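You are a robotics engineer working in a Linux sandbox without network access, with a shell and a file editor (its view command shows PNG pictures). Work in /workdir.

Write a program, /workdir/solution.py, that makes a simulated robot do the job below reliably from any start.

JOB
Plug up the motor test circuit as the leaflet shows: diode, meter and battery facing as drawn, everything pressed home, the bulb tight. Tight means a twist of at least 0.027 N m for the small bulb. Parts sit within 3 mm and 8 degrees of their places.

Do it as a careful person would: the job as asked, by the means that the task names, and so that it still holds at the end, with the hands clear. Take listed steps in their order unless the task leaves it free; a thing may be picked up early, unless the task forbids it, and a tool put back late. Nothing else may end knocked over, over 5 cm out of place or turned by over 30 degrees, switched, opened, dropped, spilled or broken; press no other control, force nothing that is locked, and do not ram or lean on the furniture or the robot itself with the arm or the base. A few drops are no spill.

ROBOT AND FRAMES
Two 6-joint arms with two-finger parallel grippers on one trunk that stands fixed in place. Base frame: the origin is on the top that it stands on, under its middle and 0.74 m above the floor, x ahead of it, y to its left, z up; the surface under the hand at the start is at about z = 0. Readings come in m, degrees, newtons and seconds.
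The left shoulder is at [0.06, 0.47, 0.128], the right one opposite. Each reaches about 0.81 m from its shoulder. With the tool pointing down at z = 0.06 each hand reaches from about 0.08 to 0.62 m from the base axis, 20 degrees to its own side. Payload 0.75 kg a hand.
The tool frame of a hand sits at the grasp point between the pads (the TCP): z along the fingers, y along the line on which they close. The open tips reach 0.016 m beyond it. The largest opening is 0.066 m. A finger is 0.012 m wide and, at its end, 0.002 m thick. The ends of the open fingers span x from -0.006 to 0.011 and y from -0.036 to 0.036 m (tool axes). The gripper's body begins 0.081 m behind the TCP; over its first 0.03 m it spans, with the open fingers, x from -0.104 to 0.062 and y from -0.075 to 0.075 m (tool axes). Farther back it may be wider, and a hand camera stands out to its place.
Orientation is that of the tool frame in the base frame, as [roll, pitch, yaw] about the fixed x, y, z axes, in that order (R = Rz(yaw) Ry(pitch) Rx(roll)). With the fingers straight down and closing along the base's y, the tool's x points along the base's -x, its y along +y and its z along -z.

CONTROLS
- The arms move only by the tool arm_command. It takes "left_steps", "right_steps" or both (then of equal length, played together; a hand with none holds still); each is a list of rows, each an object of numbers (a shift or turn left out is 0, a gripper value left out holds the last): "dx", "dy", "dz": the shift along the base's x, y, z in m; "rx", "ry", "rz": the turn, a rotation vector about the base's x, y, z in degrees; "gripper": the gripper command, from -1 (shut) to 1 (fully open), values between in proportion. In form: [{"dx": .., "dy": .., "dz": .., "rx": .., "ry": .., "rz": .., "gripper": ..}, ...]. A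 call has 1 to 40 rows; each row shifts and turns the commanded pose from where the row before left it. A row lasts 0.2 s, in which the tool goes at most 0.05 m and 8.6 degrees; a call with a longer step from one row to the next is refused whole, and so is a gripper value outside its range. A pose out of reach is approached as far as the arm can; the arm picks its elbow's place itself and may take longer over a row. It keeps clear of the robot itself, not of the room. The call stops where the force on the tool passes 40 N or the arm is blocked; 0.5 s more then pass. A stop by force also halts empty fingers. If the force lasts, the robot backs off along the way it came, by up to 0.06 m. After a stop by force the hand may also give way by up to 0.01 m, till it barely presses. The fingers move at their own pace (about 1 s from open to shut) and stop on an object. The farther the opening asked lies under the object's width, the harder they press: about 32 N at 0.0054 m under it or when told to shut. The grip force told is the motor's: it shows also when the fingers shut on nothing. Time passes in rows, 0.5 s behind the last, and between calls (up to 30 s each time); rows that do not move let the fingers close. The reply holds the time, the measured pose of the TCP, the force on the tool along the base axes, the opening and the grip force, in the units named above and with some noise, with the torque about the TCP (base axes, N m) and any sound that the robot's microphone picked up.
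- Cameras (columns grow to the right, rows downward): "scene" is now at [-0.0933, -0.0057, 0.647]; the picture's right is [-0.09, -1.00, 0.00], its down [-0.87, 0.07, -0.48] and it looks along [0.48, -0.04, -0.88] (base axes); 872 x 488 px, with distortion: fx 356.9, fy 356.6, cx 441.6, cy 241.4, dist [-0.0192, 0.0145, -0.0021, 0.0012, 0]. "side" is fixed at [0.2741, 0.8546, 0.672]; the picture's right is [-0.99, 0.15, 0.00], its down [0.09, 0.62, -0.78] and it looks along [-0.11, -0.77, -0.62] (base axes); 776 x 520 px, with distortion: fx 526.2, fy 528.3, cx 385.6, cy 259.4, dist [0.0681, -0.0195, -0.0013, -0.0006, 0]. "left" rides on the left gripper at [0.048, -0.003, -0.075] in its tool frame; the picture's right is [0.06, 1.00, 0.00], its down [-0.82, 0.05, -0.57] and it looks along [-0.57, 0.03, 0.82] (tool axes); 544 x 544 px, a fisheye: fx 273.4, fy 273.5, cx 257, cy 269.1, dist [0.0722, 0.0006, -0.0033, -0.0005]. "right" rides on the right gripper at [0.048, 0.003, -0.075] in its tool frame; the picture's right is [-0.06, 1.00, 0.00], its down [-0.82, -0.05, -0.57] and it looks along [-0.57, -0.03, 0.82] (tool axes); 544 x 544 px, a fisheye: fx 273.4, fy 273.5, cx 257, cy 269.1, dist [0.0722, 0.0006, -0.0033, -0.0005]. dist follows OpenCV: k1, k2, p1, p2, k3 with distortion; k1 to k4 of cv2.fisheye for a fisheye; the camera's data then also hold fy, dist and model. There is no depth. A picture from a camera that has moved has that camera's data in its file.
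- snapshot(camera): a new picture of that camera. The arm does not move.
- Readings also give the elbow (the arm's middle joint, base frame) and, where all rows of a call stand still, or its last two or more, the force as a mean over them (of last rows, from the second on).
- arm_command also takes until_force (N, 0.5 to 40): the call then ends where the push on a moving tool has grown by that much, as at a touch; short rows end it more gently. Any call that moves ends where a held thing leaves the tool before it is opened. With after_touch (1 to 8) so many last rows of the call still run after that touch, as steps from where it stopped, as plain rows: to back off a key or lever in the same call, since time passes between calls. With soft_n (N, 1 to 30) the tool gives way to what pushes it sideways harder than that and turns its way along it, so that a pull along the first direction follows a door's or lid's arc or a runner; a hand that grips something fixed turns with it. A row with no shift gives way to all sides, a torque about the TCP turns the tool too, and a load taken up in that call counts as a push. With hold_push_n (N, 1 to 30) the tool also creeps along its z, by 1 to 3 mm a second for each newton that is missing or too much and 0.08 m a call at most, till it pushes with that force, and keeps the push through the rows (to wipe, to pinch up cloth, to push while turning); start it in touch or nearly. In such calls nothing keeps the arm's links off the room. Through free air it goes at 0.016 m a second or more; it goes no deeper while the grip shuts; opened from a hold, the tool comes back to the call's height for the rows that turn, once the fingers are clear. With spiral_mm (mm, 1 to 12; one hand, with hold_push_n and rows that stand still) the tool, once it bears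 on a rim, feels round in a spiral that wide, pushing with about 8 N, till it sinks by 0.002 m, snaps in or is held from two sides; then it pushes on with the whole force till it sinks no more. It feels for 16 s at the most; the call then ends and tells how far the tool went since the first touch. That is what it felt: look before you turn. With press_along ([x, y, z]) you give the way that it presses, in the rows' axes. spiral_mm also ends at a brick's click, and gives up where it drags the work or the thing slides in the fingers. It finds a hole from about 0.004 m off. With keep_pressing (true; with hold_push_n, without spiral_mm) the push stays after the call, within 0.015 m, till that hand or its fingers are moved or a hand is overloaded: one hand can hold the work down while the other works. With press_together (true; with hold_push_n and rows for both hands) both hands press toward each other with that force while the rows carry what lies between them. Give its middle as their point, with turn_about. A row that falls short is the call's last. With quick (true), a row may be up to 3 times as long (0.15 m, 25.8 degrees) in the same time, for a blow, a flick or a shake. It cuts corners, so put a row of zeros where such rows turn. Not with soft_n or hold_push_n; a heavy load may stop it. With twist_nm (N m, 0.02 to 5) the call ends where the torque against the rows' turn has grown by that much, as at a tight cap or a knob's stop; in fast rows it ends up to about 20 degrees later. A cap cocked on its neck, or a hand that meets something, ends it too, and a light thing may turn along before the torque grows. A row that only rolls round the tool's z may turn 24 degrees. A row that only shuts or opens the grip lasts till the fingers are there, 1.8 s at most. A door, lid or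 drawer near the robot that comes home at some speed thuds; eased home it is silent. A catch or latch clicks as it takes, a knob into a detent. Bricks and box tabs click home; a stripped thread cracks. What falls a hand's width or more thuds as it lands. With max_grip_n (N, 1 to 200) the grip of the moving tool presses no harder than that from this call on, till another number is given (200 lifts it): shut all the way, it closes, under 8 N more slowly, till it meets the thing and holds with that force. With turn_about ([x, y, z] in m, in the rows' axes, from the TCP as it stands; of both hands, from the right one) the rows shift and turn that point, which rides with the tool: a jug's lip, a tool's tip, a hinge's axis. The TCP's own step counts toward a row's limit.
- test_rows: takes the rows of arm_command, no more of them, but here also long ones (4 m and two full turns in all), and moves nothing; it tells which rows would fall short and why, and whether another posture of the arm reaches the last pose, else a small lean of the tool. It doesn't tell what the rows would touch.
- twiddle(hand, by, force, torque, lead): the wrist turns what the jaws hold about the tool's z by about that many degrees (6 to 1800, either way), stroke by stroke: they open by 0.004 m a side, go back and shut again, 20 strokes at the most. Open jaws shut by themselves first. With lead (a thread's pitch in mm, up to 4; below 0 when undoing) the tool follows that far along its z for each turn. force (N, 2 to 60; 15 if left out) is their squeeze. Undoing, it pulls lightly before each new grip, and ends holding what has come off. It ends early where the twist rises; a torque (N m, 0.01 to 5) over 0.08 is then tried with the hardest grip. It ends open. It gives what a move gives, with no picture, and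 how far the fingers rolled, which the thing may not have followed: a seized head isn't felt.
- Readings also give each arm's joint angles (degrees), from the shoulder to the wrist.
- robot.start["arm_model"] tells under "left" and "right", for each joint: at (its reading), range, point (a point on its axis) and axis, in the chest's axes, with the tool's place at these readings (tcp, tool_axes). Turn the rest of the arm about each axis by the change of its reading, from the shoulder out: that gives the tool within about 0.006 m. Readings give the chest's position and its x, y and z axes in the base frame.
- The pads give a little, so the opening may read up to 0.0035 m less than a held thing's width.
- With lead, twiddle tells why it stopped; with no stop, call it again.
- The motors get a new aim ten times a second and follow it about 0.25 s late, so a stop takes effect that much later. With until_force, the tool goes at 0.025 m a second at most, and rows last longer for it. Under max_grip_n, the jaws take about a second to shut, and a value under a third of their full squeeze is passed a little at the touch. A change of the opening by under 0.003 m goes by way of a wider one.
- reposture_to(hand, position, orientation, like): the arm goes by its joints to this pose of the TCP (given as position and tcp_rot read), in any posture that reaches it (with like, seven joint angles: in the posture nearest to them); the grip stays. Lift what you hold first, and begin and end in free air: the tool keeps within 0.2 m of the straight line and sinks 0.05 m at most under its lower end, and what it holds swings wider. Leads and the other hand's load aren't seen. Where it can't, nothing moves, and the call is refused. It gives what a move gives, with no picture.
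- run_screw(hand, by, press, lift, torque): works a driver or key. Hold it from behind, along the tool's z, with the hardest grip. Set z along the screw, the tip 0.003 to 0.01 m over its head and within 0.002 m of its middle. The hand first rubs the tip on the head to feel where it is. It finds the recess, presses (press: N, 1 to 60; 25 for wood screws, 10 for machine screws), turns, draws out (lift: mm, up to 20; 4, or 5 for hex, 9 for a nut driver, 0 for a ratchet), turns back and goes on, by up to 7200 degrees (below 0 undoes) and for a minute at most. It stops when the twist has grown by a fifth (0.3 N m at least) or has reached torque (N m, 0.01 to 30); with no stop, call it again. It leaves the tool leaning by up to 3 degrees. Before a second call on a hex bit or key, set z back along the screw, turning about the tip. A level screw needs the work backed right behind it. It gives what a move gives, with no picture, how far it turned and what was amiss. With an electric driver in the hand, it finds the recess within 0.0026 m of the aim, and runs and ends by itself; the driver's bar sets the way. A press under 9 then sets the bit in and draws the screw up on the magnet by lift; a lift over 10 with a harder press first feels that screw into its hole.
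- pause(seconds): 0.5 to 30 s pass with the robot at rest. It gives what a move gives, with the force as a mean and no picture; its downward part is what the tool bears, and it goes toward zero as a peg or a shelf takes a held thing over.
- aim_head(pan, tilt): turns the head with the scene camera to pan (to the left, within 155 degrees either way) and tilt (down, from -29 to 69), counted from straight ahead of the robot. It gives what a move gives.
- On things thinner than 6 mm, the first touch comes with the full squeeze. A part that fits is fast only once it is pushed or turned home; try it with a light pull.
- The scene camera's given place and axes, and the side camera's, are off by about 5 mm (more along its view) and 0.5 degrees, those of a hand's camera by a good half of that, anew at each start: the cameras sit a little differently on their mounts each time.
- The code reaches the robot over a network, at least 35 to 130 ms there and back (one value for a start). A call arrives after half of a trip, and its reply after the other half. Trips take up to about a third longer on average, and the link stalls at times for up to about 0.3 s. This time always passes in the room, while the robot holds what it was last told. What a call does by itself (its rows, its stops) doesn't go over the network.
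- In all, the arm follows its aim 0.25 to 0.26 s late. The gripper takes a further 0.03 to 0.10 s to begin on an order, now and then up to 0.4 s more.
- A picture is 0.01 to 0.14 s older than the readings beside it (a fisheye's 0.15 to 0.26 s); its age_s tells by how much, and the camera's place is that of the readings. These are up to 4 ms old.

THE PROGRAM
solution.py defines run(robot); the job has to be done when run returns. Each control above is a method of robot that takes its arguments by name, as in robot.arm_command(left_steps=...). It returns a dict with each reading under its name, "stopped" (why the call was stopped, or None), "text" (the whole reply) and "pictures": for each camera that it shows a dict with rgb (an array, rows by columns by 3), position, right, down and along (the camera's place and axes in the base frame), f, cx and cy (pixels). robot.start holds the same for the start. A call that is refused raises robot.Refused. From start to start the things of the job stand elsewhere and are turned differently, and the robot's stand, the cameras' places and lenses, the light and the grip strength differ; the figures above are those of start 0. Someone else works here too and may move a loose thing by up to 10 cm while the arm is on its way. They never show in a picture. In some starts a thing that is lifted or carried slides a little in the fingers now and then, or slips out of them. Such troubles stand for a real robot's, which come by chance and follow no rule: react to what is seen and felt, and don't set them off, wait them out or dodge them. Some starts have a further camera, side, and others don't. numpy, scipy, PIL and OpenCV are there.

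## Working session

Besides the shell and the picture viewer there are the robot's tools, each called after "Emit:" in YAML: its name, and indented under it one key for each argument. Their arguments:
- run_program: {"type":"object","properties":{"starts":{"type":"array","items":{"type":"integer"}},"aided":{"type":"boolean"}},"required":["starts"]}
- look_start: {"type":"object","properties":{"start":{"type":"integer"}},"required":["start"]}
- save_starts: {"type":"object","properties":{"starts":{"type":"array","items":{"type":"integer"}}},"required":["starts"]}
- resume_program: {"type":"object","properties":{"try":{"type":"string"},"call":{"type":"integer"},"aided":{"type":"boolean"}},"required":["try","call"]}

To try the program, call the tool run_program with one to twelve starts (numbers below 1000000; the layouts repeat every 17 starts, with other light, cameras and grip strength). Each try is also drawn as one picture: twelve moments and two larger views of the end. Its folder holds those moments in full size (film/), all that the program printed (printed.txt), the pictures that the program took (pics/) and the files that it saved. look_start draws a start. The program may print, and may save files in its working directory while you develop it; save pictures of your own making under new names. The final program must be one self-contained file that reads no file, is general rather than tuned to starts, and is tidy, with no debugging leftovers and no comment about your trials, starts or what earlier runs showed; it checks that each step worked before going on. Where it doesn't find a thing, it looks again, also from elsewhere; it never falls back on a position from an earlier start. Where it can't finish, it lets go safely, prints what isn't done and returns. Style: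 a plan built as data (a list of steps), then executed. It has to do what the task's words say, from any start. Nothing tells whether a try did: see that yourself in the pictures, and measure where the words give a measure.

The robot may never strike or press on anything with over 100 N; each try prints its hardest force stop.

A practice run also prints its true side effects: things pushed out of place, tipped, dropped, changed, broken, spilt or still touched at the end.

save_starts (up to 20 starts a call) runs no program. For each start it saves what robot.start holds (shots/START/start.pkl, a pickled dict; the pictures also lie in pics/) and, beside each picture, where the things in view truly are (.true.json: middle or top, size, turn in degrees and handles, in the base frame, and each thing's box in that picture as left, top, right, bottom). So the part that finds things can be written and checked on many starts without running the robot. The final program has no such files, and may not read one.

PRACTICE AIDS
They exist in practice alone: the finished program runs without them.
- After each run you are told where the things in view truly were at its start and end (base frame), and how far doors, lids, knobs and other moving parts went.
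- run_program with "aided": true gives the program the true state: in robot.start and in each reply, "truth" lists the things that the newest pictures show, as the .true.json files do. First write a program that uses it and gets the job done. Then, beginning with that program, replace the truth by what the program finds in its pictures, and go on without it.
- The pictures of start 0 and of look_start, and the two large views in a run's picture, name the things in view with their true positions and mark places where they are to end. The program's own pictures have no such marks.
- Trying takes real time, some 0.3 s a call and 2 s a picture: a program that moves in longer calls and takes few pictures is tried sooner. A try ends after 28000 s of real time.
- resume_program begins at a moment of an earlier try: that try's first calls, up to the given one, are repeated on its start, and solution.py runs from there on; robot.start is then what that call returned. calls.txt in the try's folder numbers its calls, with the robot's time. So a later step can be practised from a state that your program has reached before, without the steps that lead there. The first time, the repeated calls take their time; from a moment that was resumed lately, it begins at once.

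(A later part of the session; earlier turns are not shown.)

Emit:
run_program:
  starts: [79,80,81,82,83,84,85,86,87,88,89,90]
  aided: true

```text
start 79: the program ran to its end; ended at 1241 s after 672 calls; force stops 1, the hardest at 40 N; side effects: none; picture: runs/035_start79/film.png
truly, at the start (base frame, m): link plug middle [0.127, 0.16, 0.007], turned -38.0 degrees; current meter middle [0.375, 0.408, 0.019], turned -78.0 degrees; bulb holder middle [0.407, 0.195, 0.022], turned -143.0 degrees; link plug middle [0.475, 0.367, 0.019], turned -101.0 degrees; fuse plug middle [0.156, 0.3, 0.01], turned 151.0 degrees; battery plug middle [0.167, 0.133, 0.021], turned 7.0 degrees; diode plug middle [0.274, -0.421, 0.01], turned -137.0 degrees; link plug middle [0.321, -0.291, 0.019], turned -167.0 degrees; resistor plug middle [0.216, -0.407, 0.018], turned 165.0 degrees; motor plug middle [0.454, -0.328, 0.038], turned -108.0 degrees; link plug middle [0.409, -0.181, 0.019], turned 68.0 degrees; speed control middle [0.131, -0.224, 0.023], turned -172.0 degrees; small bulb middle [0.211, 0.07, 0.026], turned -121.0 degrees; control knob middle [0.223, 0.415, 0.008], turned 134.0 degrees; test propeller middle [0.224, -0.27, 0.027], turned -90.0 degrees; motor test board middle [0.34, 0.0, 0.024], turned -90.0 degrees
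truly, at the end (base frame, m): link plug middle [0.341, 0.108, 0.04], turned 90.0 degrees; current meter middle [0.397, 0.108, 0.041], turned -90.0 degrees; bulb holder middle [0.341, 0.036, 0.042], turned -90.0 degrees; link plug middle [0.285, -0.036, 0.04], turned -90.0 degrees; fuse plug middle [0.285, 0.036, 0.04], turned 90.0 degrees; battery plug middle [0.285, 0.108, 0.044], turned -90.0 degrees; diode plug middle [0.397, -0.036, 0.04], turned -90.0 degrees; link plug middle [0.341, -0.108, 0.04], turned 90.0 degrees; resistor plug middle [0.341, -0.036, 0.04], turned -90.0 degrees; motor plug middle [0.397, 0.037, 0.062], turned 90.0 degrees; link plug middle [0.397, -0.108, 0.041], turned -90.0 degrees; speed control middle [0.285, -0.109, 0.046], turned -90.0 degrees; small bulb middle [0.341, 0.036, 0.066], turned 3.0 degrees; control knob middle [0.285, -0.11, 0.066], turned -99.0 degrees; test propeller middle [0.397, 0.032, 0.1], turned 112.0 degrees; green club t-shirt middle [0.619, 0.41, 0.035], its own corners (two of the hem, then the upper outer ends) [[0.538, 0.415, 0.002], [0.614, 0.433, 0.001], [0.635, 0.312, 0.001], [0.558, 0.483, 0.003]], the middle of its top edge [0.711, 0.358, 0.002], 17% lying open
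link: the left arm was stopped: stopped in row 3 (left hand): the force on the tool passed its limit at 40 N (the readings are from after the stop); the commanded pose is now the measured one
cpu 140 wall 2362

start 80: the program ran to its end; ended at 1250 s after 684 calls; force stops 0; side effects: none; picture: runs/035_start80/film.png
truly, at the start (base frame, m): link plug middle [0.187, -0.008, 0.019], turned 30.0 degrees; current meter middle [0.352, 0.397, 0.019], turned 146.0 degrees; bulb holder middle [0.473, 0.352, 0.022], turned -155.0 degrees; link plug middle [0.409, 0.199, 0.019], turned -110.0 degrees; fuse plug middle [0.155, 0.214, 0.01], turned 87.0 degrees; battery plug middle [0.292, 0.421, 0.015], turned 132.0 degrees; diode plug middle [0.432, -0.394, 0.01], turned 18.0 degrees; link plug middle [0.146, -0.162, 0.018], turned 66.0 degrees; resistor plug middle [0.309, -0.436, 0.01], turned -46.0 degrees; motor plug middle [0.442, -0.281, 0.028], turned 70.0 degrees; link plug middle [0.152, -0.315, 0.007], turned -124.0 degrees; speed control middle [0.468, -0.025, 0.035], turned -121.0 degrees; small bulb middle [0.297, 0.282, 0.026], turned -164.0 degrees; control knob middle [0.424, 0.394, 0.008], turned 60.0 degrees; test propeller middle [0.224, -0.27, 0.027], turned -90.0 degrees; motor test board middle [0.34, 0.0, 0.024], turned -90.0 degrees
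truly, at the end (base frame, m): link plug middle [0.397, -0.109, 0.04], turned 90.0 degrees; current meter middle [0.397, 0.107, 0.041], turned -90.0 degrees; bulb holder middle [0.341, 0.035, 0.042], turned 90.0 degrees; link plug middle [0.341, 0.108, 0.041], turned -90.0 degrees; fuse plug middle [0.285, 0.035, 0.04], turned -90.0 degrees; battery plug middle [0.285, 0.107, 0.044], turned -90.0 degrees; diode plug middle [0.397, -0.037, 0.04], turned -90.0 degrees; link plug middle [0.341, -0.109, 0.04], turned 90.0 degrees; resistor plug middle [0.341, -0.037, 0.04], turned -90.0 degrees; motor plug middle [0.397, 0.037, 0.063], turned -90.0 degrees; link plug middle [0.285, -0.037, 0.04], turned -90.0 degrees; speed control middle [0.285, -0.109, 0.046], turned 90.0 degrees; small bulb middle [0.341, 0.035, 0.066], turned -6.0 degrees; control knob middle [0.285, -0.11, 0.066], turned 87.0 degrees; test propeller middle [0.397, 0.033, 0.1], turned 112.0 degrees; green club t-shirt middle [0.619, 0.41, 0.035], its own corners (two of the hem, then the upper outer ends) [[0.538, 0.415, 0.002], [0.614, 0.433, 0.001], [0.635, 0.312, 0.001], [0.558, 0.483, 0.003]], the middle of its top edge [0.71, 0.358, 0.002], 17% lying open
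cpu 145 wall 2368

start 81: the program ran to its end; ended at 1196 s after 654 calls; force stops 0; side effects: none; picture: runs/035_start81/film.png
truly, at the start (base frame, m): link plug middle [0.213, 0.105, 0.019], turned 179.0 degrees; current meter middle [0.514, 0.259, 0.019], turned -159.0 degrees; bulb holder middle [0.123, 0.205, 0.01], turned 107.0 degrees; link plug middle [0.167, 0.383, 0.013], turned -3.0 degrees; fuse plug middle [0.452, 0.361, 0.03], turned 153.0 degrees; battery plug middle [0.221, 0.274, 0.027], turned 2.0 degrees; diode plug middle [0.221, 0.052, 0.03], turned -94.0 degrees; link plug middle [0.301, -0.401, 0.018], turned 175.0 degrees; resistor plug middle [0.189, -0.412, 0.01], turned -42.0 degrees; motor plug middle [0.55, -0.306, 0.016], turned 112.0 degrees; link plug middle [0.24, -0.329, 0.019], turned -52.0 degrees; speed control middle [0.203, -0.118, 0.035], turned 92.0 degrees; small bulb middle [0.336, 0.25, 0.026], turned 111.0 degrees; control knob middle [0.292, 0.382, 0.011], turned 179.0 degrees; test propeller middle [0.224, -0.27, 0.027], turned -90.0 degrees; motor test board middle [0.34, 0.0, 0.024], turned -90.0 degrees
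truly, at the end (base frame, m): link plug middle [0.341, 0.108, 0.04], turned -90.0 degrees; current meter middle [0.397, 0.108, 0.041], turned -90.0 degrees; bulb holder middle [0.341, 0.036, 0.042], turned -90.0 degrees; link plug middle [0.285, -0.035, 0.04], turned -90.0 degrees; fuse plug middle [0.285, 0.036, 0.04], turned 90.0 degrees; battery plug middle [0.285, 0.109, 0.044], turned -90.0 degrees; diode plug middle [0.397, -0.036, 0.04], turned -90.0 degrees; link plug middle [0.341, -0.107, 0.04], turned -90.0 degrees; resistor plug middle [0.341, -0.036, 0.04], turned -90.0 degrees; motor plug middle [0.397, 0.036, 0.063], turned -90.0 degrees; link plug middle [0.397, -0.108, 0.04], turned -90.0 degrees; speed control middle [0.285, -0.108, 0.045], turned -90.0 degrees; small bulb middle [0.341, 0.036, 0.066], turned -103.0 degrees; control knob middle [0.285, -0.108, 0.065], turned 77.0 degrees; test propeller middle [0.397, 0.031, 0.1], turned 111.0 degrees; blue club t-shirt middle [0.62, -0.411, 0.037], its own corners (two of the hem, then the upper outer ends) [[0.632, -0.479, 0.002], [0.602, -0.435, 0.002], [0.61, -0.301, 0.001], [0.684, -0.426, 0.005]], the middle of its top edge [0.627, -0.375, 0.056], 17% lying open
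link: there was no good way to its place from where it lay
link: there was no good way to its place from where it lay
link: there was no good way to its place from where it lay
link: there was no good way to its place from where it lay
cpu 144 wall 2190

start 82: the program ran to its end; ended at 1276 s after 692 calls; force stops 0; side effects: none; picture: runs/035_start82/film.png
truly, at the start (base frame, m): link plug middle [0.402, 0.301, 0.019], turned -20.0 degrees; current meter middle [0.448, 0.363, 0.031], turned -173.0 degrees; bulb holder middle [0.463, 0.285, 0.022], turned 6.0 degrees; link plug middle [0.262, 0.18, 0.019], turned 95.0 degrees; fuse plug middle [0.255, 0.259, 0.022], turned -89.0 degrees; battery plug middle [0.496, 0.226, 0.015], turned 98.0 degrees; diode plug middle [0.177, -0.39, 0.018], turned 55.0 degrees; link plug middle [0.504, 0.0, 0.018], turned -92.0 degrees; resistor plug middle [0.401, -0.276, 0.022], turned -41.0 degrees; motor plug middle [0.114, -0.107, 0.017], turned -31.0 degrees; link plug middle [0.265, -0.39, 0.018], turned 146.0 degrees; speed control middle [0.321, -0.338, 0.029], turned -91.0 degrees; small bulb middle [0.313, 0.411, 0.014], turned -177.0 degrees; control knob middle [0.147, 0.308, 0.008], turned 137.0 degrees; test propeller middle [0.224, -0.27, 0.027], turned -90.0 degrees; blue club t-shirt middle [0.62, -0.412, 0.037], its own corners (two of the hem, then the upper outer ends) [[0.632, -0.48, 0.002], [0.602, -0.435, 0.002], [0.61, -0.302, 0.001], [0.683, -0.426, 0.005]], the middle of its top edge [0.627, -0.375, 0.056], 17% lying open
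truly, at the end (base frame, m): link plug middle [0.285, -0.035, 0.04], turned 90.0 degrees; current meter middle [0.397, 0.108, 0.041], turned -90.0 degrees; bulb holder middle [0.341, 0.036, 0.042], turned -90.0 degrees; link plug middle [0.341, 0.109, 0.04], turned -90.0 degrees; fuse plug middle [0.285, 0.037, 0.04], turned 90.0 degrees; battery plug middle [0.285, 0.109, 0.044], turned -90.0 degrees; diode plug middle [0.397, -0.036, 0.04], turned -90.0 degrees; link plug middle [0.397, -0.107, 0.04], turned -90.0 degrees; resistor plug middle [0.341, -0.036, 0.04], turned 90.0 degrees; motor plug middle [0.397, 0.036, 0.063], turned -90.0 degrees; link plug middle [0.341, -0.107, 0.04], turned -90.0 degrees; speed control middle [0.285, -0.108, 0.046], turned 90.0 degrees; small bulb middle [0.341, 0.036, 0.066], turned 52.0 degrees; control knob middle [0.285, -0.109, 0.066], turned -65.0 degrees; test propeller middle [0.397, 0.032, 0.1], turned 112.0 degrees; blue club t-shirt middle [0.62, -0.412, 0.037], its own corners (two of the hem, then the upper outer ends) [[0.632, -0.48, 0.002], [0.602, -0.435, 0.002], [0.61, -0.302, 0.001], [0.683, -0.426, 0.005]], the middle of its top edge [0.627, -0.375, 0.056], 17% lying open
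cpu 145 wall 2396

start 83: the program ran to its end; ended at 1203 s after 663 calls; force stops 0; side effects: none; picture: runs/035_start83/film.png
truly, at the start (base frame, m): link plug middle [0.354, 0.197, 0.019], turned 25.0 degrees; current meter middle [0.319, 0.413, 0.019], turned 59.0 degrees; bulb holder middle [0.118, 0.298, 0.022], turned 60.0 degrees; link plug middle [0.374, 0.337, 0.019], turned 115.0 degrees; fuse plug middle [0.016, 0.207, 0.01], turned -9.0 degrees; battery plug middle [0.029, 0.096, 0.022], turned -90.0 degrees; diode plug middle [0.003, -0.267, 0.01], turned -120.0 degrees; link plug middle [0.369, 0.05, 0.019], turned 88.0 degrees; resistor plug middle [0.223, -0.32, 0.022], turned -107.0 degrees; motor plug middle [0.282, -0.459, 0.016], turned 169.0 degrees; link plug middle [0.236, -0.403, 0.018], turned 103.0 degrees; speed control middle [0.267, -0.323, 0.037], turned 45.0 degrees; small bulb middle [0.368, 0.395, 0.014], turned 161.0 degrees; control knob middle [0.315, 0.267, 0.02], turned -148.0 degrees; test propeller middle [0.124, -0.27, 0.027], turned -90.0 degrees; motor test board middle [0.24, 0.0, 0.024], turned -90.0 degrees
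truly, at the end (base frame, m): link plug middle [0.24, 0.108, 0.04], turned 90.0 degrees; current meter middle [0.296, 0.107, 0.041], turned -90.0 degrees; bulb holder middle [0.24, 0.035, 0.042], turned 90.0 degrees; link plug middle [0.184, -0.036, 0.04], turned 90.0 degrees; fuse plug middle [0.184, 0.036, 0.04], turned 90.0 degrees; battery plug middle [0.184, 0.107, 0.044], turned -90.0 degrees; diode plug middle [0.296, -0.037, 0.04], turned -90.0 degrees; link plug middle [0.297, -0.108, 0.04], turned 90.0 degrees; resistor plug middle [0.24, -0.037, 0.04], turned -90.0 degrees; motor plug middle [0.296, 0.036, 0.063], turned -90.0 degrees; link plug middle [0.241, -0.108, 0.04], turned 90.0 degrees; speed control middle [0.185, -0.109, 0.045], turned 90.0 degrees; small bulb middle [0.24, 0.035, 0.066], turned -17.0 degrees; control knob middle [0.185, -0.109, 0.065], turned 160.0 degrees; test propeller middle [0.294, 0.033, 0.1], turned 81.0 degrees; blue club t-shirt middle [0.52, -0.412, 0.037], its own corners (two of the hem, then the upper outer ends) [[0.532, -0.48, 0.002], [0.502, -0.435, 0.002], [0.51, -0.302, 0.001], [0.583, -0.426, 0.005]], the middle of its top edge [0.527, -0.375, 0.056], 17% lying open
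cpu 143 wall 2292

start 84: the program ran to its end; ended at 1199 s after 671 calls; force stops 0; side effects: none; picture: runs/035_start84/film.png
truly, at the start (base frame, m): link plug middle [0.155, 0.352, 0.007], turned -98.0 degrees; current meter middle [0.494, 0.262, 0.019], turned 102.0 degrees; bulb holder middle [0.394, 0.19, 0.022], turned 90.0 degrees; link plug middle [0.244, 0.365, 0.019], turned 119.0 degrees; fuse plug middle [0.323, 0.285, 0.022], turned 69.0 degrees; battery plug middle [0.164, 0.305, 0.021], turned -168.0 degrees; diode plug middle [0.222, -0.427, 0.01], turned -171.0 degrees; link plug middle [0.16, -0.202, 0.018], turned -90.0 degrees; resistor plug middle [0.293, -0.177, 0.022], turned 10.0 degrees; motor plug middle [0.1, -0.283, 0.016], turned 47.0 degrees; link plug middle [0.364, -0.369, 0.019], turned -132.0 degrees; speed control middle [0.449, -0.386, 0.023], turned 66.0 degrees; small bulb middle [0.195, -0.109, 0.026], turned -165.0 degrees; control knob middle [0.347, 0.398, 0.008], turned -143.0 degrees; test propeller middle [0.224, -0.27, 0.027], turned -90.0 degrees; motor test board middle [0.34, 0.0, 0.024], turned -90.0 degrees
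truly, at the end (base frame, m): link plug middle [0.285, -0.037, 0.04], turned -90.0 degrees; current meter middle [0.397, 0.107, 0.041], turned -90.0 degrees; bulb holder middle [0.341, 0.035, 0.042], turned -90.0 degrees; link plug middle [0.341, 0.107, 0.04], turned 90.0 degrees; fuse plug middle [0.285, 0.036, 0.04], turned -90.0 degrees; battery plug middle [0.285, 0.107, 0.044], turned -90.0 degrees; diode plug middle [0.397, -0.036, 0.04], turned -90.0 degrees; link plug middle [0.397, -0.108, 0.04], turned -90.0 degrees; resistor plug middle [0.341, -0.037, 0.04], turned 90.0 degrees; motor plug middle [0.397, 0.037, 0.063], turned 90.0 degrees; link plug middle [0.341, -0.109, 0.041], turned -90.0 degrees; speed control middle [0.285, -0.109, 0.045], turned 90.0 degrees; small bulb middle [0.341, 0.035, 0.066], turned -112.0 degrees; control knob middle [0.285, -0.109, 0.065], turned -46.0 degrees; test propeller middle [0.397, 0.033, 0.1], turned 111.0 degrees; green club t-shirt middle [0.619, 0.41, 0.035], its own corners (two of the hem, then the upper outer ends) [[0.538, 0.415, 0.002], [0.614, 0.433, 0.001], [0.635, 0.312, 0.001], [0.558, 0.483, 0.003]], the middle of its top edge [0.71, 0.358, 0.002], 17% lying open
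link: there was no good way to its place from where it lay
cpu 154 wall 2231

start 85: the program ran to its end; ended at 1334 s after 728 calls; force stops 1, the hardest at 40 N; side effects: none; picture: runs/035_start85/film.png
truly, at the start (base frame, m): link plug middle [0.12, 0.292, 0.007], turned -149.0 degrees; current meter middle [0.223, 0.389, 0.015], turned 9.0 degrees; bulb holder middle [0.441, 0.416, 0.01], turned -153.0 degrees; link plug middle [0.426, 0.18, 0.019], turned -147.0 degrees; fuse plug middle [0.164, 0.273, 0.018], turned 84.0 degrees; battery plug middle [0.379, 0.271, 0.029], turned -12.0 degrees; diode plug middle [0.465, -0.458, 0.018], turned 93.0 degrees; link plug middle [0.189, -0.125, 0.019], turned 131.0 degrees; resistor plug middle [0.152, -0.266, 0.01], turned -154.0 degrees; motor plug middle [0.394, -0.251, 0.028], turned 22.0 degrees; link plug middle [0.205, -0.353, 0.019], turned -14.0 degrees; speed control middle [0.512, -0.376, 0.015], turned -127.0 degrees; small bulb middle [0.219, -0.01, 0.026], turned -97.0 degrees; control knob middle [0.131, 0.142, 0.008], turned -17.0 degrees; test propeller middle [0.224, -0.27, 0.027], turned -90.0 degrees; motor test board middle [0.34, 0.0, 0.024], turned -90.0 degrees
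truly, at the end (base frame, m): link plug middle [0.285, -0.036, 0.04], turned -90.0 degrees; current meter middle [0.398, 0.108, 0.041], turned -90.0 degrees; bulb holder middle [0.341, 0.036, 0.042], turned 90.0 degrees; link plug middle [0.342, 0.108, 0.04], turned 90.0 degrees; fuse plug middle [0.285, 0.037, 0.04], turned -90.0 degrees; battery plug middle [0.286, 0.108, 0.044], turned -90.0 degrees; diode plug middle [0.397, -0.036, 0.04], turned -90.0 degrees; link plug middle [0.397, -0.109, 0.04], turned 90.0 degrees; resistor plug middle [0.341, -0.036, 0.04], turned 90.0 degrees; motor plug middle [0.397, 0.037, 0.063], turned 90.0 degrees; link plug middle [0.341, -0.108, 0.04], turned 90.0 degrees; speed control middle [0.285, -0.108, 0.045], turned 90.0 degrees; small bulb middle [0.341, 0.036, 0.066], turned -171.0 degrees; control knob middle [0.285, -0.108, 0.065], turned -90.0 degrees; test propeller middle [0.397, 0.033, 0.1], turned 111.0 degrees; green club t-shirt middle [0.619, 0.41, 0.035], its own corners (two of the hem, then the upper outer ends) [[0.538, 0.415, 0.002], [0.614, 0.433, 0.001], [0.635, 0.312, 0.001], [0.558, 0.483, 0.003]], the middle of its top edge [0.711, 0.358, 0.002], 17% lying open
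link: the left arm was stopped: stopped in row 3 (left hand): the force on the tool passed its limit at 40 N (the readings are from after the stop); the commanded pose is now the measured one
battery: it is not where it was
cpu 150 wall 2422

start 86: the program ran to its end; ended at 1256 s after 691 calls; force stops 0; side effects: none; picture: runs/035_start86/film.png
truly, at the start (base frame, m): link plug middle [0.14, 0.347, 0.007], turned 3.0 degrees; current meter middle [0.332, 0.339, 0.019], turned 132.0 degrees; bulb holder middle [0.224, 0.361, 0.01], turned 49.0 degrees; link plug middle [0.234, 0.144, 0.019], turned 59.0 degrees; fuse plug middle [0.208, 0.195, 0.022], turned -72.0 degrees; battery plug middle [0.407, 0.341, 0.022], turned -96.0 degrees; diode plug middle [0.39, -0.468, 0.018], turned 17.0 degrees; link plug middle [0.23, -0.448, 0.018], turned -14.0 degrees; resistor plug middle [0.213, -0.223, 0.022], turned -177.0 degrees; motor plug middle [0.275, -0.345, 0.028], turned -18.0 degrees; link plug middle [0.128, -0.183, 0.019], turned 51.0 degrees; speed control middle [0.458, -0.418, 0.02], turned -106.0 degrees; small bulb middle [0.401, 0.237, 0.026], turned 48.0 degrees; control knob middle [0.148, 0.163, 0.02], turned 120.0 degrees; test propeller middle [0.174, -0.32, 0.027], turned -90.0 degrees; motor test board middle [0.29, -0.05, 0.024], turned -90.0 degrees
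truly, at the end (base frame, m): link plug middle [0.235, -0.087, 0.04], turned 90.0 degrees; current meter middle [0.347, 0.057, 0.041], turned -90.0 degrees; bulb holder middle [0.291, -0.015, 0.042], turned -90.0 degrees; link plug middle [0.291, 0.057, 0.04], turned -90.0 degrees; fuse plug middle [0.235, -0.015, 0.04], turned 90.0 degrees; battery plug middle [0.235, 0.057, 0.044], turned -90.0 degrees; diode plug middle [0.347, -0.087, 0.04], turned -90.0 degrees; link plug middle [0.291, -0.159, 0.04], turned 90.0 degrees; resistor plug middle [0.291, -0.087, 0.04], turned -90.0 degrees; motor plug middle [0.347, -0.013, 0.063], turned -90.0 degrees; link plug middle [0.347, -0.159, 0.04], turned 90.0 degrees; speed control middle [0.235, -0.159, 0.045], turned 90.0 degrees; small bulb middle [0.291, -0.015, 0.066], turned -66.0 degrees; control knob middle [0.235, -0.158, 0.065], turned 9.0 degrees; test propeller middle [0.342, -0.012, 0.1], turned 22.0 degrees; blue club t-shirt middle [0.57, -0.462, 0.037], its own corners (two of the hem, then the upper outer ends) [[0.582, -0.53, 0.002], [0.552, -0.485, 0.002], [0.56, -0.352, 0.001], [0.633, -0.476, 0.005]], the middle of its top edge [0.577, -0.425, 0.056], 17% lying open
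link: the fingers missed it
cpu 145 wall 2323

start 87: the program ran to its end; ended at 1369 s after 752 calls; force stops 0; side effects: none; picture: runs/035_start87/film.png
truly, at the start (base frame, m): link plug middle [0.267, 0.306, 0.019], turned -9.0 degrees; current meter middle [0.392, 0.331, 0.019], turned -141.0 degrees; bulb holder middle [0.327, 0.112, 0.032], turned 2.0 degrees; link plug middle [0.172, 0.372, 0.007], turned 29.0 degrees; fuse plug middle [0.307, 0.369, 0.018], turned 149.0 degrees; battery plug middle [0.077, 0.189, 0.015], turned -142.0 degrees; diode plug middle [0.282, -0.447, 0.018], turned 88.0 degrees; link plug middle [0.094, -0.299, 0.007], turned -152.0 degrees; resistor plug middle [0.224, -0.238, 0.022], turned 63.0 degrees; motor plug middle [0.075, -0.241, 0.016], turned -16.0 degrees; link plug middle [0.442, -0.282, 0.014], turned -177.0 degrees; speed control middle [0.275, -0.345, 0.027], turned 108.0 degrees; small bulb middle [0.426, 0.141, 0.026], turned 132.0 degrees; control knob middle [0.415, 0.048, 0.02], turned -38.0 degrees; test propeller middle [0.174, -0.32, 0.027], turned -90.0 degrees; motor test board middle [0.29, -0.05, 0.024], turned -90.0 degrees
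truly, at the end (base frame, m): link plug middle [0.291, 0.057, 0.04], turned -90.0 degrees; current meter middle [0.347, 0.057, 0.041], turned -90.0 degrees; bulb holder middle [0.291, -0.015, 0.042], turned 90.0 degrees; link plug middle [0.235, -0.087, 0.04], turned -90.0 degrees; fuse plug middle [0.235, -0.015, 0.04], turned 90.0 degrees; battery plug middle [0.235, 0.057, 0.044], turned -90.0 degrees; diode plug middle [0.347, -0.087, 0.04], turned -90.0 degrees; link plug middle [0.291, -0.158, 0.041], turned 90.0 degrees; resistor plug middle [0.291, -0.087, 0.04], turned 90.0 degrees; motor plug middle [0.347, -0.015, 0.062], turned -90.0 degrees; link plug middle [0.347, -0.158, 0.04], turned -90.0 degrees; speed control middle [0.235, -0.159, 0.045], turned 90.0 degrees; small bulb middle [0.291, -0.015, 0.066], turned 63.0 degrees; control knob middle [0.235, -0.159, 0.065], turned -173.0 degrees; test propeller middle [0.349, -0.019, 0.099], turned 141.0 degrees; blue club t-shirt middle [0.57, -0.462, 0.037], its own corners (two of the hem, then the upper outer ends) [[0.583, -0.529, 0.002], [0.552, -0.485, 0.002], [0.561, -0.352, 0.001], [0.634, -0.476, 0.005]], the middle of its top edge [0.577, -0.425, 0.056], 17% lying open
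bulb: it is not where it was
bulb: there was no good way to its place from where it lay
cpu 169 wall 2486

start 88: the program ran to its end; ended at 1468 s after 832 calls; force stops 0; side effects: none; picture: runs/035_start88/film.png
truly, at the start (base frame, m): link plug middle [0.182, 0.171, 0.019], turned 179.0 degrees; current meter middle [0.302, 0.274, 0.027], turned -11.0 degrees; bulb holder middle [0.279, 0.185, 0.022], turned 158.0 degrees; link plug middle [0.42, 0.399, 0.018], turned 175.0 degrees; fuse plug middle [0.154, 0.291, 0.018], turned -73.0 degrees; battery plug middle [0.396, 0.216, 0.027], turned -83.0 degrees; diode plug middle [0.392, -0.43, 0.01], turned -171.0 degrees; link plug middle [0.311, -0.29, 0.019], turned -39.0 degrees; resistor plug middle [0.151, -0.242, 0.01], turned -132.0 degrees; motor plug middle [0.254, -0.358, 0.026], turned 180.0 degrees; link plug middle [0.435, -0.386, 0.013], turned -93.0 degrees; speed control middle [0.461, -0.359, 0.035], turned 178.0 degrees; small bulb middle [0.198, 0.347, 0.026], turned -101.0 degrees; control knob middle [0.249, 0.389, 0.011], turned 5.0 degrees; test propeller middle [0.224, -0.27, 0.027], turned -90.0 degrees; motor test board middle [0.34, 0.0, 0.024], turned -90.0 degrees
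truly, at the end (base frame, m): link plug middle [0.341, 0.108, 0.04], turned -90.0 degrees; current meter middle [0.397, 0.108, 0.041], turned -90.0 degrees; bulb holder middle [0.341, 0.036, 0.042], turned -90.0 degrees; link plug middle [0.341, -0.108, 0.04], turned -90.0 degrees; fuse plug middle [0.285, 0.036, 0.04], turned -90.0 degrees; battery plug middle [0.285, 0.108, 0.044], turned -90.0 degrees; diode plug middle [0.397, -0.036, 0.04], turned -90.0 degrees; link plug middle [0.397, -0.109, 0.04], turned -90.0 degrees; resistor plug middle [0.341, -0.036, 0.04], turned 90.0 degrees; motor plug middle [0.397, 0.037, 0.063], turned -90.0 degrees; link plug middle [0.285, -0.036, 0.04], turned 90.0 degrees; speed control middle [0.285, -0.108, 0.045], turned 90.0 degrees; small bulb middle [0.341, 0.036, 0.066], turned 108.0 degrees; control knob middle [0.285, -0.108, 0.065], turned 56.0 degrees; test propeller middle [0.395, 0.034, 0.1], turned 82.0 degrees; blue club t-shirt middle [0.62, -0.412, 0.037], its own corners (two of the hem, then the upper outer ends) [[0.632, -0.479, 0.002], [0.602, -0.435, 0.002], [0.611, -0.302, 0.001], [0.684, -0.426, 0.005]], the middle of its top edge [0.627, -0.375, 0.056], 17% lying open
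propeller: it did not go in
propeller: it did not go in
cpu 172 wall 2602

start 89: the program ran to its end; ended at 1150 s after 643 calls; force stops 0; side effects: none; picture: runs/035_start89/film.png
truly, at the start (base frame, m): link plug middle [0.278, 0.238, 0.019], turned 100.0 degrees; current meter middle [0.089, 0.238, 0.019], turned 12.0 degrees; bulb holder middle [0.428, 0.266, 0.022], turned -111.0 degrees; link plug middle [0.155, -0.072, 0.019], turned -135.0 degrees; fuse plug middle [0.312, 0.289, 0.032], turned 74.0 degrees; battery plug middle [0.172, 0.069, 0.027], turned 69.0 degrees; diode plug middle [0.485, -0.37, 0.01], turned 69.0 degrees; link plug middle [0.365, -0.452, 0.007], turned -4.0 degrees; resistor plug middle [0.329, -0.228, 0.022], turned -156.0 degrees; motor plug middle [0.122, -0.249, 0.04], turned 76.0 degrees; link plug middle [0.417, -0.431, 0.018], turned -32.0 degrees; speed control middle [0.349, -0.372, 0.029], turned 80.0 degrees; small bulb middle [0.108, 0.193, 0.014], turned -101.0 degrees; control knob middle [0.435, 0.34, 0.008], turned 95.0 degrees; test propeller middle [0.174, -0.32, 0.027], turned -90.0 degrees; motor test board middle [0.29, -0.05, 0.024], turned -90.0 degrees
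truly, at the end (base frame, m): link plug middle [0.291, 0.057, 0.04], turned -90.0 degrees; current meter middle [0.347, 0.057, 0.041], turned -90.0 degrees; bulb holder middle [0.291, -0.015, 0.042], turned -90.0 degrees; link plug middle [0.347, -0.159, 0.04], turned 90.0 degrees; fuse plug middle [0.235, -0.015, 0.04], turned 90.0 degrees; battery plug middle [0.235, 0.057, 0.044], turned -90.0 degrees; diode plug middle [0.347, -0.087, 0.04], turned -90.0 degrees; link plug middle [0.235, -0.087, 0.04], turned -90.0 degrees; resistor plug middle [0.291, -0.087, 0.04], turned -90.0 degrees; motor plug middle [0.347, -0.015, 0.062], turned 90.0 degrees; link plug middle [0.291, -0.159, 0.04], turned -90.0 degrees; speed control middle [0.235, -0.158, 0.046], turned 90.0 degrees; small bulb middle [0.291, -0.015, 0.066], turned 110.0 degrees; control knob middle [0.235, -0.157, 0.066], turned 115.0 degrees; test propeller middle [0.35, -0.02, 0.1], turned 142.0 degrees; blue club t-shirt middle [0.57, -0.462, 0.037], its own corners (two of the hem, then the upper outer ends) [[0.583, -0.529, 0.002], [0.552, -0.485, 0.002], [0.561, -0.352, 0.001], [0.634, -0.476, 0.005]], the middle of its top edge [0.577, -0.425, 0.056], 17% lying open
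resistor: it is not where it was
cpu 146 wall 2222

start 90: the program ran to its end; ended at 1153 s after 646 calls; force stops 1, the hardest at 40 N; side effects: none; picture: runs/035_start90/film.png
truly, at the start (base frame, m): link plug middle [0.276, 0.36, 0.019], turned 38.0 degrees; current meter middle [0.272, 0.419, 0.019], turned 65.0 degrees; bulb holder middle [0.416, 0.422, 0.01], turned -173.0 degrees; link plug middle [0.198, 0.031, 0.019], turned 160.0 degrees; fuse plug middle [0.126, 0.274, 0.01], turned -71.0 degrees; battery plug middle [0.227, 0.187, 0.027], turned 107.0 degrees; diode plug middle [0.465, -0.386, 0.018], turned -78.0 degrees; link plug middle [0.195, -0.184, 0.019], turned -105.0 degrees; resistor plug middle [0.371, -0.475, 0.01], turned 17.0 degrees; motor plug middle [0.298, -0.453, 0.016], turned -168.0 degrees; link plug middle [0.383, -0.423, 0.007], turned -100.0 degrees; speed control middle [0.34, -0.425, 0.02], turned -93.0 degrees; small bulb middle [0.209, 0.09, 0.026], turned 158.0 degrees; control knob middle [0.52, 0.246, 0.008], turned -34.0 degrees; test propeller middle [0.224, -0.27, 0.027], turned -90.0 degrees; motor test board middle [0.34, 0.0, 0.024], turned -90.0 degrees
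truly, at the end (base frame, m): link plug middle [0.285, -0.035, 0.04], turned 90.0 degrees; current meter middle [0.397, 0.108, 0.041], turned -90.0 degrees; bulb holder middle [0.341, 0.036, 0.042], turned 90.0 degrees; link plug middle [0.341, 0.108, 0.04], turned -90.0 degrees; fuse plug middle [0.285, 0.036, 0.04], turned 90.0 degrees; battery plug middle [0.285, 0.109, 0.044], turned -90.0 degrees; diode plug middle [0.397, -0.036, 0.04], turned -90.0 degrees; link plug middle [0.397, -0.108, 0.04], turned 90.0 degrees; resistor plug middle [0.341, -0.036, 0.04], turned -90.0 degrees; motor plug middle [0.397, 0.037, 0.063], turned 90.0 degrees; link plug middle [0.341, -0.108, 0.041], turned -90.0 degrees; speed control middle [0.285, -0.108, 0.045], turned 90.0 degrees; small bulb middle [0.341, 0.036, 0.066], turned -75.0 degrees; control knob middle [0.285, -0.108, 0.065], turned -97.0 degrees; test propeller middle [0.397, 0.033, 0.1], turned 112.0 degrees; blue club t-shirt middle [0.62, -0.412, 0.037], its own corners (two of the hem, then the upper outer ends) [[0.632, -0.48, 0.002], [0.602, -0.435, 0.002], [0.61, -0.302, 0.001], [0.683, -0.426, 0.005]], the middle of its top edge [0.627, -0.375, 0.056], 17% lying open
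cpu 135 wall 2221
```

```bash
cd /workdir; ls runs | tail -15; for s in 79 85 90; do echo == $s; grep -B8 -A10 "40 N" runs/035_start$s/trace.txt | cut -c1-330 | head -60; done
```

```text
032_start69
033_start69
034_start69
035_start79
035_start80
035_start81
035_start82
035_start83
035_start84
035_start85
035_start86
035_start87
035_start88
035_start89
035_start90
== 79
154 292.5  inhand #33 link True  moved(tool) [ 0.4  0.1 -1.3] [ 0.1  0.1 -0. ] score 114 share 0.98 alt [ 0.7  0.1 -1.4] [ 0.2  1.4 -0. ] +9 sure 0
155 294.3   glide left 10 err [-1.2  1.1 -6.1] [ 0.7  0.4 -0. ] dq [0.06, 0.34, 0.28, -0.13, 0.15, 0.1]
156 295.1   glide left 3 err [ 0.7 -1.5  3. ] [-0.2 -0.3  0. ] dq [0.09, 0.25, -0.99, -0.3, 0.37, 0.24]
157 296.3   glide left 7 err [ 0.6 -1.4  3.8] [-0.5 -0.2 -0.1] dq [-0.01, -0.02, -0.53, 0.12, 0.04, -0.08]
158 297.1   glide left 4 err [ 0.2  0.5 -0.6] [-0.   0.   0.2] dq [-0.03, -0.24, 0.59, 0.01, -0.42, 0.06]
159 299.3   bear left 2 {} - went [-0.7 -0.2 -8.8] [-1.  -0.4  0.3] open 12.7 part z 43.1
160 302.3    ! arm_command ['heard: snap']
160 302.3   bear left 22 {} snap went [ 0.7 -1.9 -7.7] [-2.4 -1.   0.4] open 12.9 part z 35.7
161 303.6    ! arm_command ['stopped in row 3 (left hand): the force on the tool passed its limit at 40 N (the readings are from after the stop); the commanded pose is now the measured one']
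161 303.6 SETBACK the left arm was stopped: stopped in row 3 (left hand): the force on the tool passed its limit at 40 N (the readings are from after the stop); the commanded pose is now the measured one
162 305.1    ! arm_command ['heard: pop']
162 305.1   glide left 38 err [ 1.8 -2.6 18.4] [-1.7 -1.2  0.3] dq [0.09, -1.22, -0.61, -0.26, -0.36, 0.36]
163 305.1   registered 11 [-0.1  0.2  0.1]
163 305.1  inhand #34 link True  moved(tool) [ 0.5  0.2 -1.7] [-0.2  0.  -0.1] score 108 share 0.94 alt [ 0.7  0.2 -1.8] [-0.3  1.1 -0.1] -5 sure 0
163 305.1  route link 1 560 cost 3.0 l/w14/l31/c0.0+0.0/g5.0 l/w14/l29/c0.0+3.0/g6.5
164 307.6   follow left 3 q [ 57.  55.  32.  13.  66. 141.] err [-0.5 -1.5  0.2] [ 0.2  0.6 -0.3]
165 307.6   registered 9 [-0.3  0.6 -0.3]
165 307.6  inhand #35 link True  moved(tool) [ 0.3  0.1 -1.5] [-0.   0.   0.2] score 111 share 0.93 alt [ 0.4  0.1 -1.6] [0.  0.4 0.2] +1 sure 0
166 309.4   glide left 8 err [-0.9  0.7  0.1] [ 0.1 -0.2 -0.2] dq [0.08, -0.39, 0.68, -0.12, -0.23, -0.2]
167 310.7   glide left 8 err [ 0.9  0.9 -1.1] [-0.1 -0.   0.2] dq [-0.1, -0.3, 0.8, 0.05, -0.58, -0.1]
== 85
161 304.1   glide left 7 err [-0.9  1.6 -3.7] [0.7 0.4 0. ] dq [-0.01, 0.24, 0.04, -0.1, 0.46, 0.17]
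162 304.9   glide left 5 err [ 2.6 -3.5  7.1] [-0.9 -0.6  0.1] dq [0.0, 0.25, -1.53, -0.1, 0.14, 0.2]
163 306.4   glide left 12 err [-0.6 -0.1 -3.7] [0.  0.1 0. ] dq [0.03, 0.1, 0.52, 0.16, -0.54, -0.12]
164 307.2   glide left 4 err [-0.4 -0.2  2.4] [ 0.   0.  -0.2] dq [0.0, 0.03, -0.52, 0.04, 0.55, -0.05]
165 308.0   glide left 2 err [ 0.  -0.4  1.9] [-0.1 -0.  -0.1] dq [0.01, -0.0, -0.33, -0.01, 0.24, 0.03]
166 310.2   bear left 2 {} - went [ -0.6   0.4 -11.4] [-0.6 -0.2  0.2] open 12.9 part z 42.8
167 313.2    ! arm_command ['heard: snap']
167 313.2   bear left 22 {} snap went [ 0.8 -1.8 -7.9] [-2.5 -0.8  0.1] open 12.9 part z 35.2
169 315.5    ! arm_command ['stopped in row 3 (left hand): the force on the tool passed its limit at 40 N (the readings are from after the stop); the commanded pose is now the measured one']
169 315.5 SETBACK the left arm was stopped: stopped in row 3 (left hand): the force on the tool passed its limit at 40 N (the readings are from after the stop); the commanded pose is now the measured one
170 317.1    ! arm_command ['heard: pop']
170 317.1   glide left 36 err [ 2.2 -2.9 19.9] [-1.6 -1.1  0.1] dq [-0.01, -0.91, -1.53, -0.08, 0.45, 0.25]
171 317.1   registered 6 [-0.9  0.4 -0.1]
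171 317.1  inhand #31 link True  moved(tool) [-0.7 -0.  -4.9] [-0.6  0.2 -0. ] score 133 share 1.00 alt [-0.5 -0.  -5.3] [-0.7  0.9 -0.2] -9 sure 0
171 317.1  route link 1 552 cost 3.5 l/w14/l30/c0.0+0.0/g5.0 l/w14/l29/c0.0+3.5/g6.5
172 319.4   glide left 27 err [-0.1 -0.4  0.9] [-0.4  0.   0. ] dq [-0.05, -0.27, 0.49, 0.37, -0.51, -0.23]
173 320.6   glide left 9 err [0.3 0.1 0.1] [ 0.3 -0.1 -0.3] dq [0.01, 0.24, -0.55, -0.22, 0.5, -0.11]
174 321.4   glide left 4 err [ 0.  -0.3 -1. ] [ 0.2  0.  -0.2] dq [0.0, 0.33, -0.5, -0.03, 0.35, -0.06]
175 323.6   bear left 2 {} - went [-0.  -1.6 -8.6] [-1.3 -0.7  0.1] open 12.9 part z 42.4
176 326.6    ! arm_command ['heard: snap']
== 90
230 419.9   follow right 1 q [ -9. -27. 106.   1.  99.  -7.] err [ 0.9 -0.8 -1.5] [-0.1 -0.4 -0.2]
231 423.9   follow left 2 q [ 58.  44.  52.  22.  60. 146.] err [-0.2 -1.5  3.2] [-0.3 -0.3 -0.1]
232 423.9   registered 10 [-0.4  0.3  0.5]
232 423.9  inhand #54 link True  moved(tool) [-0.4  0.2 -0.4] [ 0.3  0.  -0.4] score 116 share 0.97 alt [-0.3  0.1 -0.4] [ 0.3  1.2 -0.4] +7 sure 0
233 425.8   glide left 12 err [-0.9  0.6 -2.8] [ 0.  -0.1 -0.1] dq [0.07, -0.18, 0.86, 0.03, -0.69, -0.32]
234 426.6   glide left 5 err [-1.   0.9 -0.4] [ 0.4  0.2 -0.1] dq [0.03, 0.05, -0.15, -0.06, 0.56, 0.09]
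235 427.4   glide left 4 err [-0.1  0.1 -0.8] [0.4 0.2 0.1] dq [0.03, 0.3, -0.53, -0.2, 0.58, 0.43]
236 429.6   bear left 2 {} - went [ 1.1 -1.8 -1.8] [-0.8 -0.1 -0.2] open 12.8 part z 48.7
237 433.3    ! arm_command ['the left went: [-0.0001, -0.001, -0.0078]', 'heard: snap', 'stopped in row 1 (left hand): the force on the tool passed its limit at 40 N (the readings are from after the stop); the commanded pose is now the measured one']
237 433.3   bear left 22 {'spiral_mm': 3.0} snap went [ -0.7  -0.7 -11.6] [ 0.7 -0.5 -0.4] open 13.0 part z 37.1
238 434.3   spread left 27.0 -> 26.8 moved [ 0.4 -1.4  3.9] [0.  0.  0.1]
239 436.2   glide left 55 err [ 1.9 -4.2  7.8] [-1.2 -0.4  0.2] dq [0.01, 0.02, -1.15, 0.22, -0.13, 0.12]
240 436.2   registered 11 [-0.8  0.3  0.1]
240 436.2  refit #55 link moved [ 0.1 -0.9  3.4] [ 3.7 -0.4  0. ] score 259 share 1.00
240 436.2  TRUTH board [0.34, -0.001, 0.024] -90.0 link(0,108 z22 t0 y-90) link(56,-108 z22 t0 y90) link(0,-108 z22 t3 y-90)
240 436.2 ===== set_in link 2 2 cpu 78 wall 1092
240 436.2  route link 50 964 cost 2.8 l/w32/l0/c0.4+0.0/g6.5 r/w14/l46/c0.1+0.0/g5.0 r/w14/l0/c0.1+0.0/g6.5
241 438.7   spread left 45.0 -> 44.8 moved [-0.2  0.6 -0. ] [-0.1 -0.1  0.3]
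242 443.9   follow left 2 q [ 25. -12. 132.   4.  61. -24.] err [1.1 1.6 0.6] [-0.1  0.1 -0.2]
```

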